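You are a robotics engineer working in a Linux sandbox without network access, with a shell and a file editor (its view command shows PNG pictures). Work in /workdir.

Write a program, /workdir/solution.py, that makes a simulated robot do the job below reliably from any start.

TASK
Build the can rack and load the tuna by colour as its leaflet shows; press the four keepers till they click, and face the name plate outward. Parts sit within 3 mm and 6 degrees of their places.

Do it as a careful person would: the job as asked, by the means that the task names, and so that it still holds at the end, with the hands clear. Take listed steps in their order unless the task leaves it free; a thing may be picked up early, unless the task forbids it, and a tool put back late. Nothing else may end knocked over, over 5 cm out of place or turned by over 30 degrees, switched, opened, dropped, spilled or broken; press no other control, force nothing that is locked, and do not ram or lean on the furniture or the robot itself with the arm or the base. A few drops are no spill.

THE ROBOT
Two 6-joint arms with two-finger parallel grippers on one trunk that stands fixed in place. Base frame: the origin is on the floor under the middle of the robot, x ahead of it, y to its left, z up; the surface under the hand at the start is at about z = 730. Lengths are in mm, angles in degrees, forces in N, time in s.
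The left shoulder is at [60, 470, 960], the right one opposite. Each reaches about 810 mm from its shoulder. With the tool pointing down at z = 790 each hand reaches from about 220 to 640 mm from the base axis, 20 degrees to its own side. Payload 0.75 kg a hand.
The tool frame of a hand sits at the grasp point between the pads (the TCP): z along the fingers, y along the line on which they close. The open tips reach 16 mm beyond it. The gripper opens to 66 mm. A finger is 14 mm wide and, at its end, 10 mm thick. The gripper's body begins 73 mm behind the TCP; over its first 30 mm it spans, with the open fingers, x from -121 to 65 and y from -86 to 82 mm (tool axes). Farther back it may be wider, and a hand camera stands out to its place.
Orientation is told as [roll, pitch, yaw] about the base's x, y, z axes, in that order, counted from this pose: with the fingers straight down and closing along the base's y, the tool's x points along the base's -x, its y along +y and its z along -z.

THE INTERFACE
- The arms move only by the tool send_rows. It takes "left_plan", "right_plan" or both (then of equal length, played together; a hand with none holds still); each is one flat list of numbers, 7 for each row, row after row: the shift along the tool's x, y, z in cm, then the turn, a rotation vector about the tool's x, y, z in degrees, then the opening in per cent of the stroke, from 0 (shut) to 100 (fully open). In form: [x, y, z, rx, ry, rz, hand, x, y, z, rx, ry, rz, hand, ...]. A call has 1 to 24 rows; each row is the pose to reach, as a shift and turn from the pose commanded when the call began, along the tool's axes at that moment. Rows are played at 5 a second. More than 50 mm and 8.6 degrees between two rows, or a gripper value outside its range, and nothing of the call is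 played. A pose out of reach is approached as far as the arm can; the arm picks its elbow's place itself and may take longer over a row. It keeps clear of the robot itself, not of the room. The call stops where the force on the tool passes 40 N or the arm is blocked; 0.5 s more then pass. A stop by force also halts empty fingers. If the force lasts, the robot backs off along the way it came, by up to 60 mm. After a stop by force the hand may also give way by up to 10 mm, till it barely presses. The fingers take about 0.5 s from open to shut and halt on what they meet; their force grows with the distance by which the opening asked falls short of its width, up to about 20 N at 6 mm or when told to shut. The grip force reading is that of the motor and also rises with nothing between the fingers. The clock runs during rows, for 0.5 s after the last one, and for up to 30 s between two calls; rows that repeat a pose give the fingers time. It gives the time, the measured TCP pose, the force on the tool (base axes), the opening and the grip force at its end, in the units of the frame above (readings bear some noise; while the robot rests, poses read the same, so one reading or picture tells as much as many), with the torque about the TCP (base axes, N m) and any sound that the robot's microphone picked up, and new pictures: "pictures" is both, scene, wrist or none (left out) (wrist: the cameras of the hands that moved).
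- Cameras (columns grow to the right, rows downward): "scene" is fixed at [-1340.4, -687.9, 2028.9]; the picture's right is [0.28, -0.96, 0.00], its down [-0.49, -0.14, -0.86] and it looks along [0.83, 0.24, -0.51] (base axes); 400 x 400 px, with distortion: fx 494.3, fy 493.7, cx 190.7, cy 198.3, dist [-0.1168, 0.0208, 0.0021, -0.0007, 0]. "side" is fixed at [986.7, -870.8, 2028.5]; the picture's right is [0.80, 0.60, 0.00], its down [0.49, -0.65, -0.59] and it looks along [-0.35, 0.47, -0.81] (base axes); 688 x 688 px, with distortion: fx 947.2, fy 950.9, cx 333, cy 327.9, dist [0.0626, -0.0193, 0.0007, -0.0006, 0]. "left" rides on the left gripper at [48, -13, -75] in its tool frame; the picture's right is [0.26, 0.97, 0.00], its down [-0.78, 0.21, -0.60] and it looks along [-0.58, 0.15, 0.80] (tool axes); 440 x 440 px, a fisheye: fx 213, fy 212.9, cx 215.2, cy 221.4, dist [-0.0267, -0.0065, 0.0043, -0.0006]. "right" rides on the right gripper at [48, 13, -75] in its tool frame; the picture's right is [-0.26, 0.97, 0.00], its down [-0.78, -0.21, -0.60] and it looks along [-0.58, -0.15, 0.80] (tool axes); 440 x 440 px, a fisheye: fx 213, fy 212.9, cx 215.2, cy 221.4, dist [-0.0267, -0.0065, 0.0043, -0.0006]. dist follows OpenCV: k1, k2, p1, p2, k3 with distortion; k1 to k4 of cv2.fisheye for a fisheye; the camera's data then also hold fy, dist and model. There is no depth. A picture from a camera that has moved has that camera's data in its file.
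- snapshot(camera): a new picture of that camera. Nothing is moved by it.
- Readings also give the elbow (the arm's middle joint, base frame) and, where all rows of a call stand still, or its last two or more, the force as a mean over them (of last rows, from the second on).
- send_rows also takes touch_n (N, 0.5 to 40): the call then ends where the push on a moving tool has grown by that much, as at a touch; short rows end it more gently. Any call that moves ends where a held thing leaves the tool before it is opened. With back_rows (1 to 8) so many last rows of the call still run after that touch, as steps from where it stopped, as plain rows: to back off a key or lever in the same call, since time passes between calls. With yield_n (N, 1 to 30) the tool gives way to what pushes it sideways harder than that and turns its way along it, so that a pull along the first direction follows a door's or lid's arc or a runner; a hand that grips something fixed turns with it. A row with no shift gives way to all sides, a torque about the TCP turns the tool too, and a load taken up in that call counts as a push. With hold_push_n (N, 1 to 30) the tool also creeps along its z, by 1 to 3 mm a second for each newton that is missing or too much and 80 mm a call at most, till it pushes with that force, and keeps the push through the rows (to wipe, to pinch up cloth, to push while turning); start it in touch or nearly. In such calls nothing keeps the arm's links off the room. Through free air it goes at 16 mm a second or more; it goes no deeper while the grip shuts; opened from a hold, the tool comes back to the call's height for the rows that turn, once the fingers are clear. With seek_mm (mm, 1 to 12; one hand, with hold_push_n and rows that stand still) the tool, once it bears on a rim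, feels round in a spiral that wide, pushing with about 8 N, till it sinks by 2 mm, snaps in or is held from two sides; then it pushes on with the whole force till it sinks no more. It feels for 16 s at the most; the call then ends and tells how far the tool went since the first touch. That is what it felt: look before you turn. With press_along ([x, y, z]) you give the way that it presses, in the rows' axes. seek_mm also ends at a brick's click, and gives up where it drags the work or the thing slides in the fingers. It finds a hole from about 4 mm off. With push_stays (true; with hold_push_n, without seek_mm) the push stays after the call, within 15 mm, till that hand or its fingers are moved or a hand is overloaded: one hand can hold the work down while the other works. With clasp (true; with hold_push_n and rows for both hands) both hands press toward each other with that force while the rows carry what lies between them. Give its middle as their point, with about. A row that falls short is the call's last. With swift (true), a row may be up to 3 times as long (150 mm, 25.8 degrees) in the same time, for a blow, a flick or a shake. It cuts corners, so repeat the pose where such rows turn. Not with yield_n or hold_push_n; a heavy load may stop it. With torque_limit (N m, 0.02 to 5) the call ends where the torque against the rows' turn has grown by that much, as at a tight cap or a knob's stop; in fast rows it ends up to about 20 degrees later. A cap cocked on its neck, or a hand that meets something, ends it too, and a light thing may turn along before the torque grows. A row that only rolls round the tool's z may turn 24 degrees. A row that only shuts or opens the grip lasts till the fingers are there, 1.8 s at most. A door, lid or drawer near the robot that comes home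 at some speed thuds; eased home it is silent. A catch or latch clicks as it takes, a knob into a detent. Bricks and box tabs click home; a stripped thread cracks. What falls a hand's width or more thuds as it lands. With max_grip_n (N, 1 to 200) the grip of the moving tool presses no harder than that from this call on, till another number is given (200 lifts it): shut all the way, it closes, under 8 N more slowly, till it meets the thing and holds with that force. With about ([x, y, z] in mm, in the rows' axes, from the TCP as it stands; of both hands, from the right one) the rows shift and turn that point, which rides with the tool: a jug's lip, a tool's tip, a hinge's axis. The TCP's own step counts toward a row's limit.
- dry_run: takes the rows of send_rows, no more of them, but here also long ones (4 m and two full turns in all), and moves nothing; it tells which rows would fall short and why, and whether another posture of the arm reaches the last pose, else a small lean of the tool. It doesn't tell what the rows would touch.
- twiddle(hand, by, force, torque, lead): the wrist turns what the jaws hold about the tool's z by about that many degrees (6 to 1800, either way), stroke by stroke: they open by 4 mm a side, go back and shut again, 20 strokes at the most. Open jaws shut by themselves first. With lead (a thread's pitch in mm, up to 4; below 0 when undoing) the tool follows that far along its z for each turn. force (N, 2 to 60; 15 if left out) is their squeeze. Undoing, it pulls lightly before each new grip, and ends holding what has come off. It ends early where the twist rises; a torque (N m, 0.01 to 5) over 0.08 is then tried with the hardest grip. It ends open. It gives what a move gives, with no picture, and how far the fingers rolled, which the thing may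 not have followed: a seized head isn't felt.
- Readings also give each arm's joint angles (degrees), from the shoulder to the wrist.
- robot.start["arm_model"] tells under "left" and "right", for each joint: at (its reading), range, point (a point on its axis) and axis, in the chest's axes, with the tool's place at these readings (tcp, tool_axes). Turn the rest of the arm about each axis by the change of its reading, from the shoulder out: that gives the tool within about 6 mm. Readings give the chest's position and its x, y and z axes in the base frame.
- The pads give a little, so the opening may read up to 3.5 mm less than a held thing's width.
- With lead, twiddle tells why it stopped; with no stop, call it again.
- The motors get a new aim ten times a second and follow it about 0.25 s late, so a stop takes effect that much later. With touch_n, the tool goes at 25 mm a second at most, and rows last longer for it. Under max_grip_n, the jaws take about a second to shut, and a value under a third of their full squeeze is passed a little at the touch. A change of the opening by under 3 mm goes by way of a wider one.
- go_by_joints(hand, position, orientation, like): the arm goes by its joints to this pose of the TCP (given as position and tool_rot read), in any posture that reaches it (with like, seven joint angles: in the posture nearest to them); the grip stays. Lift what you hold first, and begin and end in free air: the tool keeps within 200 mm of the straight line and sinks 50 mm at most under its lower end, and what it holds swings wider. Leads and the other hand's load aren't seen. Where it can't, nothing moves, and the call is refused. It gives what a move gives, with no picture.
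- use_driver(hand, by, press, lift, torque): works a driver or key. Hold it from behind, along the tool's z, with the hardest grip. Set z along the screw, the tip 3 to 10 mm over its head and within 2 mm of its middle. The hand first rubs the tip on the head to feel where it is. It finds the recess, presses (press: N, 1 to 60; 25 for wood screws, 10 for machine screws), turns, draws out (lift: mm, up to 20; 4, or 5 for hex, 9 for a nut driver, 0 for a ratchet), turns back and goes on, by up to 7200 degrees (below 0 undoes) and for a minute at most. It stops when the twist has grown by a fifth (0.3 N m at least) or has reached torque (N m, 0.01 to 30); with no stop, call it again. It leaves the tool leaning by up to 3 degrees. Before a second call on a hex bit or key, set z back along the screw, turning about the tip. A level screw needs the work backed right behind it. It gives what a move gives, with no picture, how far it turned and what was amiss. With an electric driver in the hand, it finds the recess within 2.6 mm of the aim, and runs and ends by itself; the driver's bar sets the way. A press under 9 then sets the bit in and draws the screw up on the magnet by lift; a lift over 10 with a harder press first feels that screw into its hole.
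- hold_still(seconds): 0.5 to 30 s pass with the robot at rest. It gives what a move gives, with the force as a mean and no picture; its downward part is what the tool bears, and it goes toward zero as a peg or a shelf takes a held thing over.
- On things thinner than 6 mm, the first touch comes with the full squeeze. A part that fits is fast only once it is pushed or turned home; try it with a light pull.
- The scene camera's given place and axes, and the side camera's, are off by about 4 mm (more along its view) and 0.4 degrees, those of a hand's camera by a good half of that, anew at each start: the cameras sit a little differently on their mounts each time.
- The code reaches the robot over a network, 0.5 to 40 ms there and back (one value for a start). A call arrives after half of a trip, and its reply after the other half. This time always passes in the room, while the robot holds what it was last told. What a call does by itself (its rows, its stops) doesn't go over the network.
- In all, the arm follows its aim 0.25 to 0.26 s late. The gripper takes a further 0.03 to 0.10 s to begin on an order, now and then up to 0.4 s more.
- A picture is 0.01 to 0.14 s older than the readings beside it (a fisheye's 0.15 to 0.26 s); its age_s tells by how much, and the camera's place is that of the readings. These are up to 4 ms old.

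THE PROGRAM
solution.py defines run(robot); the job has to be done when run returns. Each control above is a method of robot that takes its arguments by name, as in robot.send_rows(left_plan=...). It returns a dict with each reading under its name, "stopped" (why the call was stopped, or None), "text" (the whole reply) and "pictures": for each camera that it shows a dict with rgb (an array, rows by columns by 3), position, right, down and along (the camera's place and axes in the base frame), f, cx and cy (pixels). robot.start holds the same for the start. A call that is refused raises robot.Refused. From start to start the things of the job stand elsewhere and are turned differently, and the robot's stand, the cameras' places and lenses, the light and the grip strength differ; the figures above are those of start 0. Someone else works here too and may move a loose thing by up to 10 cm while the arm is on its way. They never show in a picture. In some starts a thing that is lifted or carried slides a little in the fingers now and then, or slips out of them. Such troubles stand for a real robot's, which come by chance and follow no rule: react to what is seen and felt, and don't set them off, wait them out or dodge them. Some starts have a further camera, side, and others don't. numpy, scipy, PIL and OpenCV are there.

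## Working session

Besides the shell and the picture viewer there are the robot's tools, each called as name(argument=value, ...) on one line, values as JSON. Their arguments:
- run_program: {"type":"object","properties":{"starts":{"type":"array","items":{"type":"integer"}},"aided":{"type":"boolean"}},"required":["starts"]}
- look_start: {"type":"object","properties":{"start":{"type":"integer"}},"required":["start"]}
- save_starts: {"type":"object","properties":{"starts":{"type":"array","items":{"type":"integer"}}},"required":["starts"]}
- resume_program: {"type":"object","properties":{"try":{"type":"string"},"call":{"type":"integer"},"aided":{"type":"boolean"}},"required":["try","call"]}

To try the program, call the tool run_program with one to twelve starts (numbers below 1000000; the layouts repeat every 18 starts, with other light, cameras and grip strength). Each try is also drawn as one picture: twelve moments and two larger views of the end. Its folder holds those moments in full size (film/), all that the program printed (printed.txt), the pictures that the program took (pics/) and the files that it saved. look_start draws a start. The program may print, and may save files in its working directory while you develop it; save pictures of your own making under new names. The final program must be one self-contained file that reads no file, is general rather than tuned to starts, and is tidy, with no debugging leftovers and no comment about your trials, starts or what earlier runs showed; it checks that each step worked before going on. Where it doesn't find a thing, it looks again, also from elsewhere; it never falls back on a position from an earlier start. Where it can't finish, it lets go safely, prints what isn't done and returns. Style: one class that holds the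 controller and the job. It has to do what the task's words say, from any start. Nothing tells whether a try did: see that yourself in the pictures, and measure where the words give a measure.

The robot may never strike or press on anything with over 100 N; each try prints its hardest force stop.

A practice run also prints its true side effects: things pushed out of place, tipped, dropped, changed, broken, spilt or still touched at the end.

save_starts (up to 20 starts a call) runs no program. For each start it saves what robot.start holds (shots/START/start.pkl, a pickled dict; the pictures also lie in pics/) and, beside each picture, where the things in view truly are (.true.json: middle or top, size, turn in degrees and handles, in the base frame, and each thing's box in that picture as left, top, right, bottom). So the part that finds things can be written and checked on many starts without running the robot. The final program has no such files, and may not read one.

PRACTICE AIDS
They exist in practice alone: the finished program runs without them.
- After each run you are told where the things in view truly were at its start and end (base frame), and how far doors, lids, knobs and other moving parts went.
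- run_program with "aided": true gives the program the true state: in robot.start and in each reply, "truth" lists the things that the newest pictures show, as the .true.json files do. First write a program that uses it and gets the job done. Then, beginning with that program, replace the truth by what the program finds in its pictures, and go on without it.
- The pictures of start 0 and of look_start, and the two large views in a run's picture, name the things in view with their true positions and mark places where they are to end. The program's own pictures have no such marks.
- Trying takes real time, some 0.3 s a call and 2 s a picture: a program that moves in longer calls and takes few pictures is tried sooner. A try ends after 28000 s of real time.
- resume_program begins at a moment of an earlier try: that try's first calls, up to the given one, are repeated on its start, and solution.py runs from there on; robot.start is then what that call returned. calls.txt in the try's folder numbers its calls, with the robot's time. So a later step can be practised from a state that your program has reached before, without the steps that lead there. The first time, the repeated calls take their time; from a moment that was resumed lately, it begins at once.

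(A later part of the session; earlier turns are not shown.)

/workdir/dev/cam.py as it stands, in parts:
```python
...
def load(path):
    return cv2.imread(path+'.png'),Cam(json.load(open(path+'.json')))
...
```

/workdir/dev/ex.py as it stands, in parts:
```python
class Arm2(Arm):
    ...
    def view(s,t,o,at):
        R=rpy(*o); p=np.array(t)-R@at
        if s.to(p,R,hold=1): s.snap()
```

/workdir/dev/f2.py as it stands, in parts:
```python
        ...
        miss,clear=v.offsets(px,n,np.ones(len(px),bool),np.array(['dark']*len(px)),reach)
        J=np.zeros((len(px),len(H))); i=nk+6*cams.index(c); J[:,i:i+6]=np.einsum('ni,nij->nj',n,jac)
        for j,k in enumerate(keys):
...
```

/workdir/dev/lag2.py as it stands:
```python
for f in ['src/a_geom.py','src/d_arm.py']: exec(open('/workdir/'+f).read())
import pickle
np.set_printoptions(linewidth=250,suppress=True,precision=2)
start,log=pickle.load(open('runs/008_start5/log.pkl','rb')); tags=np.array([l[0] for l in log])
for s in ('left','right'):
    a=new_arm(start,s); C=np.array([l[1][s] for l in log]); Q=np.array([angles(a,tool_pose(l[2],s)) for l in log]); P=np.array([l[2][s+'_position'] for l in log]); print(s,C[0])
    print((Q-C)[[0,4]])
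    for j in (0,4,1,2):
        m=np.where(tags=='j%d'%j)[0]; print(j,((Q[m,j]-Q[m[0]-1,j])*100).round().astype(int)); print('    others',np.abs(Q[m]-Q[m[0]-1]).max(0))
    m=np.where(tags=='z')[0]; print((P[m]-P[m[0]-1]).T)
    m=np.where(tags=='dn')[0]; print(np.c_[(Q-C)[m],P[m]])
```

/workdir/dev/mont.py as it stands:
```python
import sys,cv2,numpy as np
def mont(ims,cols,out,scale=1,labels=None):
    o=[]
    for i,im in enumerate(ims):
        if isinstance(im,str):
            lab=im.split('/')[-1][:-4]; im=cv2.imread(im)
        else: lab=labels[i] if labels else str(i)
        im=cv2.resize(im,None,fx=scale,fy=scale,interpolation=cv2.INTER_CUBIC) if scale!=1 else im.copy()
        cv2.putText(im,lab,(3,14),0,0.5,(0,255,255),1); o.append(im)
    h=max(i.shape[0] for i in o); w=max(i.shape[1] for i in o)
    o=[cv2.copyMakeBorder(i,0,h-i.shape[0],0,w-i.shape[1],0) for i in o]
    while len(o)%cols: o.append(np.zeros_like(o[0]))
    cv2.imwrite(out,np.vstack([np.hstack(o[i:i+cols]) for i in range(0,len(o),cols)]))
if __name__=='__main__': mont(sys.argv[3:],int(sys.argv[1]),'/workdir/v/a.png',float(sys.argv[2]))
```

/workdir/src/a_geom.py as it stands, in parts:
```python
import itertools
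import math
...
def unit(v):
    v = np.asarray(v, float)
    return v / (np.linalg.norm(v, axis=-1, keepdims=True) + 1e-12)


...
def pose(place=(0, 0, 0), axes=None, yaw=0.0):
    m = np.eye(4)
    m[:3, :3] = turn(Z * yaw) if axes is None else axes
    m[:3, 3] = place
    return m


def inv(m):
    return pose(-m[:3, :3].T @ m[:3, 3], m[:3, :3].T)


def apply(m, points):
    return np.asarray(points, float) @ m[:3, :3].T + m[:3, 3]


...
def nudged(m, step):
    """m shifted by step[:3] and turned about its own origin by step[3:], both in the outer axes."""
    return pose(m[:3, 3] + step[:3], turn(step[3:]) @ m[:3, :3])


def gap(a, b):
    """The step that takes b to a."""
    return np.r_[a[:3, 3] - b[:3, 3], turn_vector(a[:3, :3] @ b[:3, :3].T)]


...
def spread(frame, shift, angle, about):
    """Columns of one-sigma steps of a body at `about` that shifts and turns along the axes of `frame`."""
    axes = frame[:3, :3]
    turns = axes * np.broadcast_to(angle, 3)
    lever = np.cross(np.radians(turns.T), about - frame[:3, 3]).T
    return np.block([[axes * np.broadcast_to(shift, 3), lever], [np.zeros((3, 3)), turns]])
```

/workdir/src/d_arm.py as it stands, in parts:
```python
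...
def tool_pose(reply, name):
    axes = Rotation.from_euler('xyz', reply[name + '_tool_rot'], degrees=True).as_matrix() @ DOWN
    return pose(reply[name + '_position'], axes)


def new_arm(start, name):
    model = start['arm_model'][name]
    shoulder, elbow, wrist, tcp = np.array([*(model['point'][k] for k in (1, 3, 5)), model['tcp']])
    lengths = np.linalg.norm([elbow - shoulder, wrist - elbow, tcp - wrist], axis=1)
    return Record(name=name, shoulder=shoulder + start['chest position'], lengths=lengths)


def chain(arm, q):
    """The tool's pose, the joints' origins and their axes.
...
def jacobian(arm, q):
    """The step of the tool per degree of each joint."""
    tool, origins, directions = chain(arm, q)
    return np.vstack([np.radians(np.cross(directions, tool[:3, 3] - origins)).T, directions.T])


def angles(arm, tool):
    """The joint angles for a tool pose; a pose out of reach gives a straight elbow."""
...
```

```bash
cd /workdir && cat >> dev/lag2.py <<'E'
print()
for i in list(range(0,46)): print(tags[i],'%.2f'%log[i][2]['time'],((Q-Q[0])[i]*100).round().astype(int),((C-C[0])[i]*100).round().astype(int),P[i],log[i][2]['right_wrist_force'],log[i][2]['right_ft_torque'],log[i][2]['right_joint angles'][5])
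E
python3 dev/lag2.py | tail -46
```

```text
big 5.40 [0 0 0 0 0 0] [0 0 0 0 0 0] [ 475.8 -206.8  889.7] [-6.2, -4.0, -0.4] [-0.06, 0.01, 0.07] 73.9
hold 6.20 [-2 -1 -1  9 -4 -4] [0 0 0 0 0 0] [ 475.9 -206.6  889.8] [-6.0, -3.8, -0.1] [-0.08, 0.02, 0.07] 73.9
hold 7.00 [-1  0 -4  9 -1 -4] [0 0 0 0 0 0] [ 475.9 -206.5  889.9] [-5.6, -3.9, -0.2] [-0.05, 0.05, 0.08] 73.9
hold 7.70 [  1  -3   1   3 -12   1] [0 0 0 0 0 0] [ 476.  -206.4  889.9] [-5.2, -3.2, 0.2] [-0.11, 0.02, 0.03] 73.9
hold 8.50 [  2  -1  -3   3 -10   1] [0 0 0 0 0 0] [ 476.1 -206.3  889.9] [-5.4, -3.9, -0.9] [-0.05, 0.0, 0.09] 73.9
j0 9.30 [  5  -3 -13   7 -11   3] [7 0 0 0 0 0] [ 476.4 -205.7  890.6] [-6.1, -3.4, 0.2] [-0.01, -0.04, 0.11] 73.9
j0 10.00 [ 11   9 -29   4   7  20] [14  0  0  0  0  0] [ 476.2 -205.3  890.4] [-6.6, -4.8, -0.7] [-0.01, -0.05, 0.07] 73.9
j0 10.80 [ 11   9 -38   4  15  20] [21  0  0  0  0  0] [ 476.3 -205.2  890.8] [-5.4, -3.7, -0.9] [0.01, -0.09, 0.04] 74.0
j0 11.60 [ 16  36 -76   4  27  25] [28  0  0  0  0  0] [ 477.1 -204.2  890.4] [-6.2, -4.3, -0.2] [0.02, -0.08, 0.11] 74.1
j0 12.30 [ 28  25 -64   7  11  26] [35  0  0  0  0  0] [ 476.5 -203.2  890.7] [-4.4, -3.8, 1.2] [-0.01, 0.07, -0.02] 74.1
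j0 13.10 [ 36  29 -68   1   2  26] [42  0  0  0  0  0] [ 476.6 -202.5  890.5] [-1.0, -0.8, 0.2] [-0.02, 0.07, 0.01] 74.0
j0 13.80 [ 42  30 -69   2   3  32] [49  0  0  0  0  0] [ 476.4 -202.1  890.5] [-3.0, -2.6, -0.2] [0.02, 0.02, 0.02] 74.0
j0 14.60 [ 49  32 -77   2   9  29] [56  0  0  0  0  0] [ 476.2 -201.5  890.7] [-3.2, -0.7, 0.1] [0.01, 0.02, 0.05] 74.0
j0 15.40 [ 51  30 -77   9  41  19] [63  0  0  0  0  0] [ 475.  -201.7  890.9] [-6.9, -4.0, -0.4] [-0.02, -0.05, 0.0] 74.3
j0 16.10 [ 52  31 -80   9  44  20] [56  0  0  0  0  0] [ 475.  -201.6  891. ] [-6.3, -4.2, 0.2] [-0.01, -0.08, -0.03] 74.4
j0 16.90 [ 54  35 -86   9  46  21] [49  0  0  0  0  0] [ 475.1 -201.4  891. ] [-3.7, -1.4, -0.3] [-0.02, 0.02, -0.04] 74.4
j0 17.70 [ 57  30 -81   7  23  25] [42  0  0  0  0  0] [ 475.5 -200.9  891.1] [-3.3, -2.7, 0.1] [-0.01, 0.08, 0.02] 74.2
j0 18.40 [ 58  32 -83   7  24  26] [35  0  0  0  0  0] [ 475.5 -200.8  891.1] [-3.7, -2.8, 1.3] [-0.01, 0.07, 0.05] 74.2
j0 19.20 [ 57  33 -86   7  26  25] [28  0  0  0  0  0] [ 475.6 -200.8  891.1] [-2.8, -2.4, 0.6] [0.02, 0.07, 0.05] 74.2
j0 20.00 [ 59  35 -89   2  18  29] [21  0  0  0  0  0] [ 475.9 -200.6  891.1] [-1.6, -2.6, 0.2] [-0.02, 0.06, -0.01] 74.1
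j0 20.70 [ 59  35 -89   2  18  29] [14  0  0  0  0  0] [ 475.9 -200.6  891.1] [-1.5, -0.3, 0.7] [-0.01, 0.05, -0.04] 74.1
j0 21.50 [ 59  35 -88   2  17  29] [7 0 0 0 0 0] [ 475.9 -200.6  891. ] [-2.6, -1.3, 0.3] [0.0, 0.08, -0.03] 74.1
j0 22.20 [ 59  35 -88   2  17  29] [0 0 0 0 0 0] [ 475.9 -200.6  891. ] [-3.8, -1.8, 0.3] [0.02, -0.01, -0.07] 74.1
j0 23.00 [ 58  38 -92   4  41  27] [-7  0  0  0  0  0] [ 475.4 -201.   891. ] [-6.2, -3.1, 0.0] [0.02, -0.05, 0.04] 74.3
j0 23.90 [ 58  37 -93   4  42  27] [-14   0   0   0   0   0] [ 475.4 -201.   891.1] [-5.6, -2.1, -0.4] [-0.01, -0.08, 0.04] 74.3
j0 24.60 [ 57  39 -96   4  43  26] [-21   0   0   0   0   0] [ 475.5 -201.   891.1] [-6.3, -3.0, -1.0] [-0.02, -0.07, 0.01] 74.3
j0 25.40 [ 46  43 -99   4  42  25] [-28   0   0   0   0   0] [ 476.1 -201.7  890.9] [-5.7, -3.0, 0.6] [-0.01, -0.1, 0.01] 74.4
j0 26.20 [  45   43 -100    4   43   34] [-35   0   0   0   0   0] [ 476.2 -201.8  890.9] [-5.4, -2.3, -0.2] [-0.03, -0.07, -0.03] 74.4
j4 26.90 [  44   45 -103    4   44   33] [-35   0   0   0  10   0] [ 476.3 -201.8  890.9] [-2.6, -1.6, 0.7] [-0.03, 0.0, 0.0] 74.4
j4 27.70 [  38   46 -104    4   45   27] [-35   0   0   0  20   0] [ 476.6 -202.2  890.9] [-2.3, -0.9, 0.6] [-0.03, 0.02, -0.04] 74.4
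j4 28.50 [  33   45 -102    4   42   22] [-35   0   0   0  30   0] [ 476.8 -202.6  890.8] [-0.3, -0.1, 0.4] [-0.03, 0.02, -0.02] 74.4
j4 29.20 [  30   47 -102   13   36   26] [-35   0   0   0  40   0] [ 477.  -202.5  890.7] [0.3, -0.1, 1.4] [-0.1, 0.05, -0.02] 74.3
j4 30.00 [ 31  45 -91   7  18  29] [-35   0   0   0  50   0] [ 477.1 -202.5  890.3] [3.3, 2.0, 1.1] [-0.04, 0.05, -0.06] 74.1
j4 31.00 [ 29  48 -88   3  99  27] [-35   0   0   0  60   0] [ 474.8 -204.4  890. ] [-1.5, -1.0, -0.1] [-0.01, 0.03, 0.04] 74.8
j4 31.70 [ 27  47 -87   6  85  25] [-35   0   0   0  70   0] [ 475.2 -204.2  890. ] [-2.9, -1.1, -0.1] [-0.02, -0.06, 0.04] 74.7
j4 32.50 [ 31  47 -86  -3  89  31] [-35   0   0   0  80   0] [ 475.  -204.3  890. ] [-0.4, 0.0, 0.7] [-0.02, -0.03, 0.05] 74.8
j4 33.20 [ 30  45 -84  -3  89  30] [-35   0   0   0  90   0] [ 475.  -204.4  890. ] [0.4, -0.8, 0.2] [-0.03, -0.06, 0.01] 74.8
j4 34.00 [ 30  46 -83  -3  87  30] [-35   0   0   0  80   0] [ 475.  -204.4  889.9] [-0.7, -0.1, 0.2] [-0.02, 0.0, 0.04] 74.8
j4 34.90 [ 28  47 -84  -3  88  28] [-35   0   0   0  70   0] [ 475.1 -204.5  889.9] [-1.0, -0.4, 0.5] [0.0, 0.0, 0.03] 74.8
j4 35.60 [ 26  50 -90   2  98  24] [-35   0   0   0  60   0] [ 475.  -204.6  889.9] [-4.1, -2.5, -0.8] [-0.03, -0.11, 0.03] 74.8
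j4 36.40 [ 25  52 -93   2  99  23] [-35   0   0   0  50   0] [ 475.1 -204.6  889.9] [-3.0, -1.2, 1.2] [-0.07, 0.03, 0.03] 74.8
j4 37.20 [ 25  49 -88   2  97  23] [-35   0   0   0  40   0] [ 475.  -204.7  889.9] [-4.6, -2.4, -0.5] [-0.06, -0.09, 0.04] 74.9
j4 37.90 [ 25  48 -98   2 109  23] [-35   0   0   0  30   0] [ 475.1 -204.6  890.5] [-6.1, -4.4, -0.1] [0.01, -0.07, 0.05] 75.0
j4 38.70 [  26   53 -102  -16   24   40] [-35   0   0   0  20   0] [ 478.  -203.4  890.2] [1.2, 0.5, 1.6] [0.02, 0.06, 0.03] 74.2
j4 39.50 [  25   52 -100  -16   22   49] [-35   0   0   0  10   0] [ 478.  -203.5  890.1] [-2.2, -1.3, 0.6] [0.09, -0.02, 0.06] 74.2
j4 40.20 [  25   52 -100  -16   22   49] [-35   0   0   0   0   0] [ 478.  -203.5  890.1] [-2.2, -0.8, 0.4] [0.06, -0.02, 0.05] 74.2
```

```bash
cd /workdir && cat > dev/lag3.py <<'E'
for f in ['src/a_geom.py','src/d_arm.py']: exec(open('/workdir/'+f).read())
import pickle
np.set_printoptions(linewidth=200,suppress=True,precision=3)
def levers(a,q):
    T,o,d=chain(a,q); pts=np.array([o[2],o[4],T[:3,3],o[4]-100*T[:3,0]])
    return np.einsum('jki,i->jk',np.cross(d[:,None],pts[None]-o[:,None]),-Z)/1000
D=[]
for k,(st,s) in enumerate(itertools.product((1,7,10),('left','right'))):
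    start,log=pickle.load(open(f'runs/007_start{st}/log.pkl','rb'))
    a=new_arm(start,s); prev=None
    for l in log:
        r=l[2]; q=angles(a,tool_pose(r,s)); J=jacobian(a,q); tau=np.degrees(J[:3].T)@r[s+'_wrist_force']/1000+J[3:].T@r[s+'_ft_torque']
        if prev is not None: D.append((k,q-l[1][s],tau,levers(a,q),q-prev))
        prev=q
K,lag,tau,L,dq=map(np.array,zip(*D))
for j in range(6):
    cols={0:[],1:[0,1,2],2:[1,2],3:[2,3],4:[2,3],5:[3]}[j]
    m=np.abs(dq[:,j])>.6
    A=np.c_[L[:,j][:,cols],-np.sign(dq[:,j])]; x=np.linalg.lstsq(A[m],lag[m,j],rcond=None)[0]; print(j,'lag',x,'rms %.2f'%(A@x-lag[:,j])[m].std(), 'range',(A[:,:-1]@x[:-1]).min(),(A[:,:-1]@x[:-1]).max())
    sag=A[:,:-1]@x[:-1]
    A2=np.c_[A[:,-1],A[:,-1]*np.abs(sag)]; print('   width',np.linalg.lstsq(A2[m],(lag[:,j]-sag)[m],rcond=None)[0],'tau',np.linalg.lstsq(A2[m],tau[m,j],rcond=None)[0],'per arm',np.array([(tau[:,j]*A[:,-1])[m&(K==k)].mean() for k in range(6)]),np.array([((lag[:,j]-sag)*A[:,-1])[m&(K==k)].mean() for k in range(6)]))
    print('   kp Nm/deg %.3f'%((tau[:,j]*A[:,-1])[m].mean()/x[-1]),'tau scatter %.3f'%(tau[:,j]*A[:,-1])[m].std(),'corr %.2f'%np.corrcoef((tau[:,j]*A[:,-1])[m],((lag[:,j]-sag)*A[:,-1])[m])[0,1])
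E
python3 dev/lag3.py
```

```text
0 lag [0.279] rms 0.10 range 0.0 0.0
   width [0.279 0.   ] tau [0.141 0.   ] per arm [0.16  0.158 0.234 0.122 0.127 0.043] [0.251 0.291 0.29  0.279 0.305 0.258]
   kp Nm/deg 0.505 tau scatter 0.333 corr 0.03
1 lag [0.734 0.206 1.714 0.68 ] rms 0.20 range 0.8070576350421099 1.3327192550169602
   width [0.068 0.588] tau [ 1.532 -1.26 ] per arm [0.193 0.206 0.441 0.206 0.196 0.031] [0.656 0.643 0.801 0.701 0.693 0.57 ]
   kp Nm/deg 0.322 tau scatter 0.738 corr 0.02
2 lag [2.053 0.058 0.433] rms 0.29 range 0.48204953350212 0.6347370621601891
   width [-0.243  1.132] tau [-2.464  6.718] per arm [1.338 1.388 1.599 1.598 1.509 1.8  ] [0.334 0.397 0.49  0.398 0.47  0.485]
   kp Nm/deg 3.577 tau scatter 0.657 corr 0.16
3 lag [2.346 0.393 0.131] rms 0.17 range -0.29631179528987195 0.32017002313158843
   width [0.122 0.123] tau [ 0.057 -0.643] per arm [-0.003 -0.     0.    -0.003  0.043  0.027] [0.108 0.09  0.153 0.139 0.115 0.188]
   kp Nm/deg 0.078 tau scatter 0.140 corr 0.06
4 lag [ 1.468 -0.243  0.122] rms 0.22 range -0.19063398128311512 0.1466942176695847
   width [0.113 0.232] tau [-0.105  0.444] per arm [ 0.111 -0.221 -0.09  -0.138 -0.308  0.094] [0.099 0.099 0.109 0.115 0.133 0.174]
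   kp Nm/deg -0.731 tau scatter 1.050 corr 0.15
5 lag [-0.653  0.323] rms 0.21 range -0.03433198826459631 0.03779602940580066
   width [ 0.341 -2.254] tau [ 0.06  -0.264] per arm [0.043 0.058 0.056 0.059 0.067 0.065] [0.24  0.354 0.317 0.312 0.3   0.408]
   kp Nm/deg 0.180 tau scatter 0.034 corr 0.10
```

```bash
cd /workdir
python3 - <<'E'
import cv2,glob,sys
sys.path.insert(0,'dev'); from mont import mont
fs=[f for f in sorted(glob.glob('runs/005_start1/pics/*right.png')) if 6<int(f.split('/')[-1][:3])<42]+['runs/005_start9/pics/005_right.png']
mont([cv2.imread(f)[40:240,120:320] for f in fs],4,'v/a.png',2,[f[-13:-4] for f in fs]); print(len(fs))
E
```

```text
11
```

View /workdir/v/a.png

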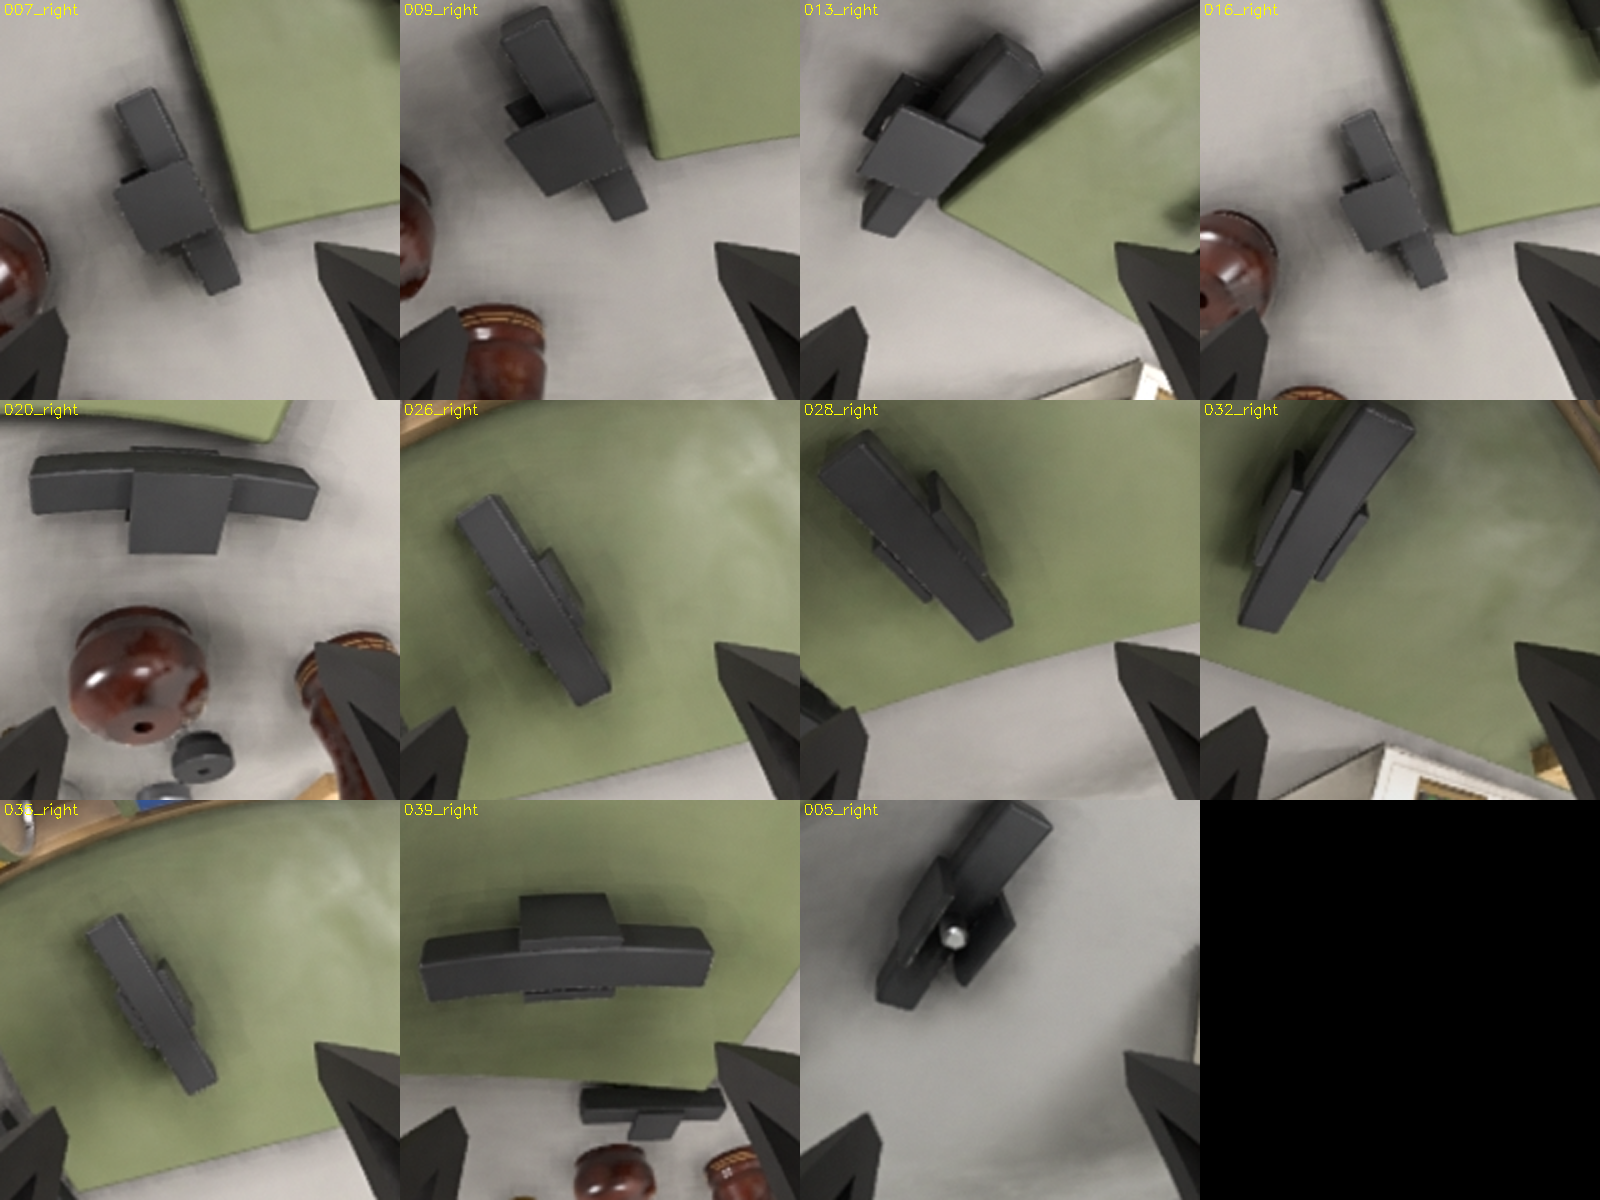

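```bash
cd /workdir && mkdir -p old && cp src/b_shapes.py src/c_view.py old/ && cat > src/b_shapes.py <<'E'


# ---------------------------------------------------------------- shapes

def new_shape(look):
    """Convex solids, which hide and collide, and the edges that a camera can find on them.

    `look` names the picture channel in which the thing is brighter than its surroundings.
    An edge is a row of point, span, the normals of its two faces and the way to its bright side, if known.
    """
    return Record(look=look, planes=np.zeros((0, 10, 4)), corners=np.zeros((0, 3)),
                  edges=np.zeros((0, 5, 3)), tubes=[], middle=None, radius=0.0)


def add_solid(shape, corners):
    planes = np.unique(ConvexHull(corners).equations.round(4), axis=0)
    shape.planes = np.concatenate([shape.planes, [np.resize(planes, (10, 4))]])
    shape.corners = np.concatenate([shape.corners, corners])
    shape.middle = (shape.corners.min(axis=0) + shape.corners.max(axis=0)) / 2
    shape.radius = np.linalg.norm(shape.corners - shape.middle, axis=1).max()
    return shape


def add_block(shape, low, high):
    return add_solid(shape, list(itertools.product(*zip(low, high))))


def add_drum(shape, y0, y1, radius):
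    ring = [(np.cos(a), np.sin(a)) for a in np.radians(np.arange(0, 360, 45))]
    add_solid(shape, [(1.04 * radius * x, y, 1.04 * radius * z) for x, z in ring for y in (y0, y1)])


def add_line(shape, a, b, face, other, bright=(0, 0, 0), pitch=2.0):
    a, b = np.array(a, float), np.array(b, float)
    n = max(1, round(np.linalg.norm(b - a) / pitch))
    rows = [[a + (b - a) * (i + 0.5) / n, (b - a) / n, face, other, bright] for i in range(n)]
    shape.edges = np.concatenate([shape.edges, rows])


def add_box(shape, low, high):
    add_block(shape, low, high)
    ends = np.array([low, high], float)
    for k, u, v in itertools.product(range(3), (0, 1), (0, 1)):
        i, j = (k + 1) % 3, (k + 2) % 3
        a = ends[0].copy()
        a[i], a[j] = ends[u, i], ends[v, j]
        b = a.copy()
        b[k] = high[k]
        add_line(shape, a, b, np.eye(3)[i] * (2 * u - 1), np.eye(3)[j] * (2 * v - 1))


def add_outline(shape, x0, x1, y0, y1, sign, pitch=3.0):
    """The rim of a bright level face at z = 0 (sign 1), or of a dark recess in it (sign -1)."""
    for a, b, out in (((x0, y0), (x0, y1), -X), ((x1, y0), (x1, y1), X),
                      ((x0, y0), (x1, y0), -Y), ((x0, y1), (x1, y1), Y)):
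        add_line(shape, (*a, 0), (*b, 0), Z, sign * out, -sign * out, pitch)


def add_circle(shape, centre, axis, radius, count, kind):
    u = unit(np.cross(axis, X))
    for angle in np.arange(count) * 2 * np.pi / count:
        out = u * np.cos(angle) + np.cross(axis, u) * np.sin(angle)
        faces = {'rim': (axis, out, 0 * X), 'hole': (axis, axis, out), 'band': (out, out, -axis)}[kind]
        row = [centre + radius * out, np.cross(axis, out) * 2 * np.pi * radius / count, *faces]
        shape.edges = np.concatenate([shape.edges, [row]])


def add_tube(shape, y0, y1, radius, count):
    """A cylinder's flank along y, which shows as two outlines."""
    shape.tubes += [(y0 + (y1 - y0) * (i + 0.5) / count, (y1 - y0) / count, radius) for i in range(count)]


def edges_from(shape, eye):
    """The shape's edges, with the outlines of its tubes for an eye at this place."""
    rows, away = [shape.edges], np.hypot(eye[0], eye[2])
    to_eye = eye * (1, 0, 1) / away
    across = np.array([to_eye[2], 0, -to_eye[0]])
    for y, span, radius in shape.tubes:
        c = min(radius / away, 1)
        for side in (-1, 1):
            out = c * to_eye + side * np.sqrt(1 - c * c) * across
            rows.append([[y * Y + radius * out, span * Y, to_eye, -to_eye, -out]])
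    return np.concatenate(rows)


def hidden(points, things):
    """Which points lie behind one of the things, each a (shape, pose), as seen from the origin."""
    out, length = np.zeros(len(points), bool), np.linalg.norm(points, axis=1)
    for shape, at in things:
        middle = apply(at, shape.middle)
        along = np.clip(points @ middle / length, 0, length)
        near = middle @ middle - 2 * along * (points @ middle) / length + along ** 2 < shape.radius ** 2
        if near.any():
            normals = shape.planes[..., :3] @ at[:3, :3].T
            height = (shape.planes[..., 3] - normals @ at[:3, 3] + 0.25)[..., None]
            slope = normals @ points[near].T
            t = -height / np.where(np.abs(slope) < 1e-9, 1e-9, slope)
            enter, leave = np.where(slope < 0, t, 0).max(axis=1), np.where(slope < 0, 1, t).min(axis=1)
            out[near] |= ((enter < leave) & (enter < 1 - 0.5 / length[near])).any(axis=0)
    return out


def room(balls, things, enough=30.0):
    """The least gap between the balls (rows of x, y, z, radius) and the things, up to `enough`."""
    for shape, at in things:
        local = (balls[:, :3] - at[:3, 3]) @ at[:3, :3]
        near = ((local - shape.middle) ** 2).sum(axis=1) < (shape.radius + enough + balls[:, 3]) ** 2
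        if near.any():
            heights = shape.planes[..., :3] @ local[near].T + shape.planes[..., 3:]
            enough = min(enough, (heights.max(axis=1) - balls[near, 3]).min())
    return enough


def moved(at, balls):
    return np.column_stack([apply(at, balls[:, :3]), balls[:, 3]])
E
cat > src/c_view.py <<'E'


# ---------------------------------------------------------------- finding shapes in a picture

BINS = 12


def new_view(picture):
    """One picture of a hand's fisheye camera. Poses that go with it are in the camera's frame."""
    rgb = picture['rgb'].astype(np.float32)
    focal, centre = np.array([picture['f'], picture['fy']]), np.array([picture['cx'], picture['cy']])
    rows, cols = np.indices(rgb.shape[:2])
    free = np.hypot(cols - centre[0], rows - centre[1]) < focal[0]
    free[[0, 1, 2, -3, -2, -1]] = free[:, [0, 1, 2, -3, -2, -1]] = False
    return Record(rgb=rgb, focal=focal, centre=centre, dist=picture['dist'], free=free, kept={})


def lens(view, angle):
    square, (k1, k2, k3, k4) = angle * angle, view.dist
    return 1 + square * (k1 + square * (k2 + square * (k3 + square * k4)))


def project(view, points):
    r = np.hypot(points[..., 0], points[..., 1]) + 1e-9
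    angle = np.minimum(np.arctan2(r, points[..., 2]), 1.6)
    return view.centre + view.focal * points[..., :2] * (angle * lens(view, angle) / r)[..., None]


def rays(view, pixels):
    xy = (np.asarray(pixels, float) - view.centre) / view.focal
    angle = r = np.linalg.norm(xy, axis=-1, keepdims=True) + 1e-9
    for _ in range(6):
        angle = r / lens(view, angle)
    return np.concatenate([np.sin(angle) * xy / r, np.cos(angle)], axis=-1)


def sample(image, pixels):
    p = pixels.astype(np.float32)
    return cv2.remap(image, p[..., 0], p[..., 1], cv2.INTER_LINEAR, borderMode=cv2.BORDER_REPLICATE)


def cells(view, pixels):
    """The rows and columns nearest to the pixels."""
    return tuple(np.clip((pixels[..., 1 - k] + 0.5).astype(int), 0, view.free.shape[k] - 1) for k in (0, 1))


def channel(view, look):
    """Per pixel: the channel's gradient (x, y), the gradient that counts as a clear edge, and its value."""
    if look not in view.kept:
        rgb = cv2.GaussianBlur(view.rgb, (0, 0), 0.6)
        top = rgb.max(axis=2)
        value = {'red': rgb[..., 0], 'white': rgb[..., 2], 'dark': -rgb[..., :2].mean(axis=2),
                 'colour': top - rgb.min(axis=2)}[look]
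        gx, gy = (cv2.Scharr(value, cv2.CV_32F, *d) / 32 for d in ((1, 0), (0, 1)))
        clear = 1.0 + 0.03 * cv2.GaussianBlur(top if look == 'colour' else np.abs(value), (0, 0), 2)
        view.kept[look] = np.dstack([gx, gy, clear, value])
    return view.kept[look]


def edge_maps(view, look, blur):
    """For each gradient direction, how near (0 to 1) a clear edge of that direction is."""
    if (look, blur) not in view.kept:
        gx, gy, clear, _ = cv2.split(channel(view, look))
        size = np.hypot(gx, gy) + 1e-6
        strength = size ** 2 / (size ** 2 + (1.5 * clear) ** 2) * view.free
        disc = cv2.getStructuringElement(cv2.MORPH_ELLIPSE, (2 * (blur // 2) + 1,) * 2)
        maps = []
        for angle in np.arange(BINS) * 2 * np.pi / BINS:
            along = (gx * math.cos(angle) + gy * math.sin(angle)) / size
            match = np.clip((along - 0.85) / 0.11, 0, 1) * strength
            maps.append(cv2.GaussianBlur(cv2.dilate(match, disc), (0, 0), 0.6 * blur))
        view.kept[look, blur] = np.array(maps)
    return view.kept[look, blur]


def visible(view, shape, at, others):
    """Point, span and bright side (zero if unknown) of the shape's edges that are in view."""
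    eye = inv(at)[:3, 3]
    point, span, face, other, bright = edges_from(shape, eye).transpose(1, 0, 2)
    to_eye = unit(eye - point)
    a, b = (face * to_eye).sum(axis=1), (other * to_eye).sum(axis=1)
    outline = (a * b < 0) & ~bright.any(axis=1)
    bright = np.where(outline[:, None], -(face + other), bright)
    keep = np.where((face == other).all(axis=1), a > 0.25, np.maximum(a, b) > 0.03)
    keep &= bright.any(axis=1) | (np.minimum(a, b) > 0.15)
    points = apply(at, point)
    keep &= view.free[cells(view, project(view, points))]
    keep[keep] = ~hidden(points[keep], [(shape, at), *others])
    return np.stack([point, span, bright], 1)[keep]


def linearise(view, rows, at):
    """Pixels, normals (to the bright side), weights and pixel shifts per step of the pose."""
    point, span, bright = (rows @ at[:3, :3].T).transpose(1, 0, 2)
    pixel = project(view, point + at[:3, 3])
    slope = np.stack([project(view, point + at[:3, 3] + 0.01 * d) - pixel for d in (X, Y, Z)], 2) * 100
    along = np.einsum('nij,nj->ni', slope, span)
    normal = unit(along[:, ::-1] * (1, -1))
    normal[np.einsum('ni,nij,nj->n', normal, slope, bright) < 0] *= -1
    weight = np.minimum(np.linalg.norm(along, axis=1) / 4, 1.5)
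    return pixel, normal, weight, np.concatenate([slope, np.radians(np.cross(point[:, None], slope))], 2)


def offsets(view, look, pixel, normal, signed, reach):
    """How far along each normal the best edge lies, and how clear it is (0 to 1)."""
    steps = np.arange(-reach - 0.5, reach + 0.6, 0.5)
    line = pixel[:, None] + steps[:, None] * normal[:, None]
    side = normal[:, None, ::-1] * (1, -1)
    field = sum(sample(channel(view, look), line + k * side) for k in (-1, 0, 1)) / 3
    rise = (field[..., :2] * normal[:, None]).sum(axis=2)
    rise = np.where(signed[:, None], rise, np.abs(rise))
    straight = rise > 0.8 * np.linalg.norm(field[..., :2], axis=2)
    power = np.maximum(rise, 0) / field[..., 2] * straight * view.free[cells(view, line)]
    peak = (rise[:, 1:-1] >= rise[:, :-2]) & (rise[:, 1:-1] > rise[:, 2:])
    merit = peak * np.sqrt(power[:, 1:-1]) * np.exp(-(steps[1:-1] / reach) ** 2)
    k, n = merit.argmax(axis=1) + 1, np.arange(len(pixel))
    before, top, after = rise[n, k - 1], rise[n, k], rise[n, k + 1]
    fine = np.clip(0.5 * (before - after) / np.minimum(before - 2 * top + after, -1e-6), -0.5, 0.5)
    return steps[k] + 0.5 * fine, np.clip(power[n, k] - 0.3, 0, 1) * (merit.max(axis=1) > 0)


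def likely_poses(view, look, rows, at, root):
    """The best poses within the one-sigma steps `root` around `at`, by coarse-to-fine sampling of edge maps."""
    random = np.random.default_rng(0)
    pixel, normal, weight, jac = linearise(view, rows, at)
    pick = random.choice(len(rows), 128, p=weight / weight.sum())
    pixel, normal, jac, signed = pixel[pick], normal[pick], jac[pick] @ root, rows[pick, 2].any(axis=1)
    power, basis = np.linalg.eigh(np.einsum('nij,nik->jk', jac, jac) / len(pick))
    size, jac = np.sqrt(np.maximum(power, 1e-9)), jac @ basis
    if size[-1] < 0.8:
        return [at]
    bins = np.round(np.arctan2(normal[:, 1], normal[:, 0]) * BINS / (2 * np.pi)).astype(int) % BINS
    best, width = np.zeros((1, 6)), np.full(6, 1.3)
    for blur in [b for b in (8, 4) if size[-1] > 1.2 * b] + [2, 2]:
        count = 3000 if len(best) == 1 else 1200
        tried = best[np.arange(count) % len(best)] + random.normal(size=(count, 6)) * width
        tried[:len(best)] = best
        r, c = cells(view, pixel + (tried @ jac.reshape(-1, 6).T).reshape(count, -1, 2))
        maps = edge_maps(view, look, blur)
        hit = maps[bins, r, c]
        hit[:, ~signed] = 0.5 * np.maximum(hit[:, ~signed], maps[bins[~signed] - BINS // 2, r[:, ~signed], c[:, ~signed]])
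        ranked = tried[np.argsort(0.006 * (tried ** 2).sum(axis=1) - hit.mean(axis=1))[:400]]
        best = ranked[distinct(ranked * size, blur, 8)]
        width = np.minimum(0.6, 0.5 * blur / size)
    return [at] + [nudged(at, root @ basis @ step) for step in best[:3]]


def distinct(ranked, apart, count):
    """The indices of the first rows that lie so far apart from each other."""
    left, chosen = np.ones(len(ranked), bool), []
    while left.any() and len(chosen) < count:
        chosen.append(left.argmax())
        left &= np.linalg.norm(ranked - ranked[chosen[-1]], axis=1) > apart
    return chosen


def refine(view, shape, at, prior, stiff, others):
    """The nearest fit: its pose, the `share` of the `seen` edge length (pixels) that matches, its covariance."""
    for number, reach in enumerate((4.0, 3.0, 2.0, 2.0)):
        if number % 2 == 0:
            rows = visible(view, shape, at, others)
            if len(rows) < 8:
                return Record(at=at, share=0.0, seen=0.0, merit=0.0)
        signed = rows[:, 2].any(axis=1)
        pixel, normal, weight, jac = linearise(view, rows, at)
        miss, clear = offsets(view, shape.look, pixel, normal, signed, reach)
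        jac = np.einsum('ni,nij->nj', normal, jac)
        weight = weight * np.where(signed, 1, 0.3)
        step, pull = np.zeros(6), stiff @ gap(prior, at)
        for scale in (reach, 0.5 * reach, 0.3 * reach, 0.3 * reach):
            w = weight * clear / (1 + ((miss - jac @ step) / scale) ** 2) ** 2
            info = jac.T @ (w[:, None] * jac) + stiff
            step = np.linalg.solve(info, jac.T @ (w * miss) + pull)
        at = nudged(at, step)
    share = (weight * clear * np.exp(-(miss - jac @ step) ** 4)).sum() / weight.sum()
    off = gap(prior, at)
    return Record(at=at, share=share, seen=4 * weight.sum(), cov=np.linalg.inv(info),
                  merit=share - 0.003 * off @ stiff @ off)


def fit_shape(view, shape, at, cov, others=()):
    """Fit the shape, which is expected at `at` with this covariance, behind the `others`."""
    rows = visible(view, shape, at, others)
    starts = likely_poses(view, shape.look, rows, at, np.linalg.cholesky(cov)) if len(rows) >= 8 else [at]
    return max((refine(view, shape, start, at, np.linalg.inv(cov), others) for start in starts),
               key=lambda fit: fit.merit)
E
cat > src/e_hand.py <<'E'


# ---------------------------------------------------------------- the hands (tool frame)

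OPEN = 66.0
FINGER = (  # convex pieces, as x, depth behind the pad's face, z
    [(x, t, 14.5) for x in (-1.1, 8.5) for t in (0, 2.3)]
    + [(-17, 4, -30), (-17, 21, -30), (18, 4, -30), (18, 21, -30), (-27, 6, -57), (-27, 25, -57), (24, 6, -57), (24, 26, -57)],
    [(x, t, z) for t in (5.5, 27) for x, z in ((19, -38), (29, -51), (31, -57), (29, -63), (24, -76), (-22, -76), (-27, -57))])


def finger(points, width, side):
    return (np.asarray(points, float) + (0, width / 2, 0)) * (1, side, 1)


def stated_mount(reply, name):
    picture = reply['pictures'][name]
    axes = Rotation.from_matrix(np.array([picture[k] for k in ('right', 'down', 'along')]).T).as_matrix()
    return inv(tool_pose(reply, name)) @ pose(picture['position'], axes)


def finger_outline(width, far):
    """The dark edges that the fingers show to their own camera, from which finger `far` is the farther."""
    shape = new_shape('dark')
    for side in (-1, 1):
        lines = [((-1.9, 0.2, 12.6), (-23.7, 6.2, -48), (1, 1, 0)), ((0.8, 0, 14.5), (6.6, 0, 14.5), (0, 1, -1)),
                 ((9, 3.2, 12.3), (15.8, 17, -21.1), (-1, -1, 0))]
        if side == far:
            lines += [((13, 7.1, -57.4), (19, 7.1, -57.4), (0, 0, -1)), ((8.3, 4.7, -33), (10.4, 5.8, -44), (1, 0, 0))]
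        for a, b, bright in lines:
            add_line(shape, finger(a, width, side), finger(b, width, side), X - Z, X - Z, np.multiply(bright, (1, side, 1)))
    return add_block(shape, (0, 0, -200), (1, 1, -199))


def hide_fingers(view, mount, width):
    """Take the hand's own fingers and rail out of the view's free pixels."""
    mask = np.zeros(view.free.shape, np.uint8)
    for piece, side in itertools.product(FINGER, (-1, 1)):
        corners = apply(inv(mount), finger(piece, width, side))
        shares = np.linspace(0, 1, 7)[:, None, None, None]
        pixels = project(view, corners[:, None] * shares + corners * (1 - shares)).reshape(-1, 2)
        cv2.fillConvexPoly(mask, cv2.convexHull(pixels.round().astype(np.int32)), 1)
    mask[int(view.centre[1] + 0.65 * view.focal[1]):] = 1
    view.free &= cv2.dilate(mask, np.ones((7, 7), np.uint8)) == 0


@functools.cache
def hand_shape(width):
    shape = new_shape('dark')
    for side in (-1, 1):
        add_solid(shape, finger(FINGER[0][:4] + FINGER[0][8:], width, side))
    for low, high in (((-27, -80, -105), (31, 80, -60)), ((-120, -26, -148), (24, 26, -97)), ((-38, -38, -235), (38, 38, -100))):
        add_block(shape, low, high)
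    return shape


@functools.cache
def hand_balls(width):
    """Balls that fill the fingers at this opening, followed by those of the gripper's body."""
    balls = []
    for side, z in itertools.product((-1, 1), (13.3, 10, 6, 1, -5, -12, -20, -29, -39, -50, -62)):
        inner, outer = 0.098 * (14.5 - z), min(2.3 + 0.414 * (14.5 - z), 27)
        back, front = -1.1 - 0.36 * min(14.5 - z, 72), 8.5 + 0.21 * (14.5 - z) + 6 * (z < -45)
        r = (outer - inner) / 2
        for x in np.linspace(back + 0.8 * r, front - 0.8 * r, 3):
            balls.append([*finger((x, inner + r, z), width, side), r])
    balls += [[x, y, -88, 19] for x in (-10, 14) for y in np.linspace(-66, 66, 7)]
    balls += [[54, y, -85, 14] for y in (-13, 13)] + [[-50, 0, -125, 18]]
    balls += [[x, y, z, 20] for x, z in ((-78, -120), (-94, -113), (-103, -130), (-82, -132)) for y in (-10, 10)]
    return np.array(balls + [[-5, 0, z, 40] for z in (-135, -170, -205)])
E
sed -i 's/^import itertools$/import functools\nimport itertools/' src/a_geom.py
cat > dev/tools.py <<'E'
import json,glob,pickle,time,os,sys
for _f in sorted(glob.glob('/workdir/src/[a-y]_*.py')): exec(compile(open(_f).read(),_f,'exec'))
np.set_printoptions(linewidth=220,suppress=True,precision=2)
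sys.path.insert(0,'/workdir/dev')
from mont import mont
def loadpic(path):
    d=json.load(open(path+'.json')); d['rgb']=cv2.imread(path+'.png')[...,::-1]; return d
def readpose(p): return pose(p['position'],Rotation.from_matrix(np.array([p[k] for k in ('right','down','along')]).T).as_matrix())
def draw(v,items,scale=2,crop=None,others=(),gamma=.8,mask=True):
    im=cv2.resize((255*(v.rgb[...,::-1]/255)**gamma).astype(np.uint8),None,fx=scale,fy=scale,interpolation=cv2.INTER_CUBIC)
    if mask:
        c,_=cv2.findContours(cv2.resize(v.free.astype(np.uint8),None,fx=scale,fy=scale),cv2.RETR_LIST,cv2.CHAIN_APPROX_NONE); cv2.drawContours(im,c,-1,(255,128,0),1)
    for k,(shape,at) in enumerate(items):
        rows=visible(v,shape,at,others)
        if not len(rows): continue
        for p,s in zip(project(v,apply(at,rows[:,0])),rows[:,2].any(axis=1)):
            cv2.circle(im,tuple((((p+.5)*scale-.5)*16).round().astype(int)),14,[(0,0,255),(255,0,255),(0,255,0),(0,128,255)][k%4] if s else (255,255,0),-1,cv2.LINE_AA,4)
    if crop: im=im[int(crop[0]*scale):int(crop[1]*scale),int(crop[2]*scale):int(crop[3]*scale)]
    return im
def mount(side):
    k=-1 if side=='left' else 1
    al=unit([-.5792,-.1543*k,.8004]); ri=unit([-.2575*k,.9663,0]); 
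    return pose((48,13*k,-75),Rotation.from_matrix(np.array([ri,np.cross(al,ri),al]).T).as_matrix())
def calib(v,m,side,width=66):
    at=inv(m); S=spread(np.eye(4),(1.8,1.8,3.2),.2,at[:3,3]); f=fit_shape(v,finger_outline(width,1 if side=='left' else -1),at,S@S.T); return f
E
cat > dev/f3.py <<'E'
exec(open('/workdir/dev/tools.py').read())
M=pickle.load(open('dev/mounts.pkl','rb')); E_=[];sh=[]
for st in range(18):
    s=pickle.load(open(f'shots/{st}/start.pkl','rb'))
    for side in ('left','right'):
        v=new_view(s['pictures'][side]); t=time.time(); f=calib(v,stated_mount(s,side),side); E_.append(gap(inv(f.at),inv(M[st,side]))); sh.append(f.share)
print(np.std(E_,0),np.abs(E_).max(0),np.round(sh,2),time.time()-t,np.sqrt(np.diag(f.cov)))
ims=[]
start,log,fl=pickle.load(open(f'runs/006_start10/log.pkl','rb'))
for side,i in (('right',0),('left',5)):
    m=inv(calib(new_view(fl[i]['pictures'][side]),stated_mount(fl[i],side),side).at)
    for r in (fl[i],fl[i+2],fl[i+3]):
        v=new_view(r['pictures'][side]); hide_fingers(v,m,r[side+'_width']); ims.append(draw(v,[],1.2,(100,440,0,440)))
mont(ims,3,'v/a.png')
E
python3 dev/f3.py
```

```text
[1.38 1.2  3.1  0.07 0.09 0.27] [5.01 3.92 9.72 0.2  0.25 0.9 ] [0.93 0.96 1.   0.98 0.95 0.96 0.98 0.98 0.96 0.95 0.96 0.94 0.94 0.95 0.97 0.98 0.96 0.93 0.96 0.96 0.92 0.96 0.97 0.96 0.97 0.94 0.93 0.92 0.93 0.99 0.93 0.94 0.98 0.96 0.96 0.95] 0.1225125789642334 [0.09 0.1  0.16 0.16 0.16 0.1 ]
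```

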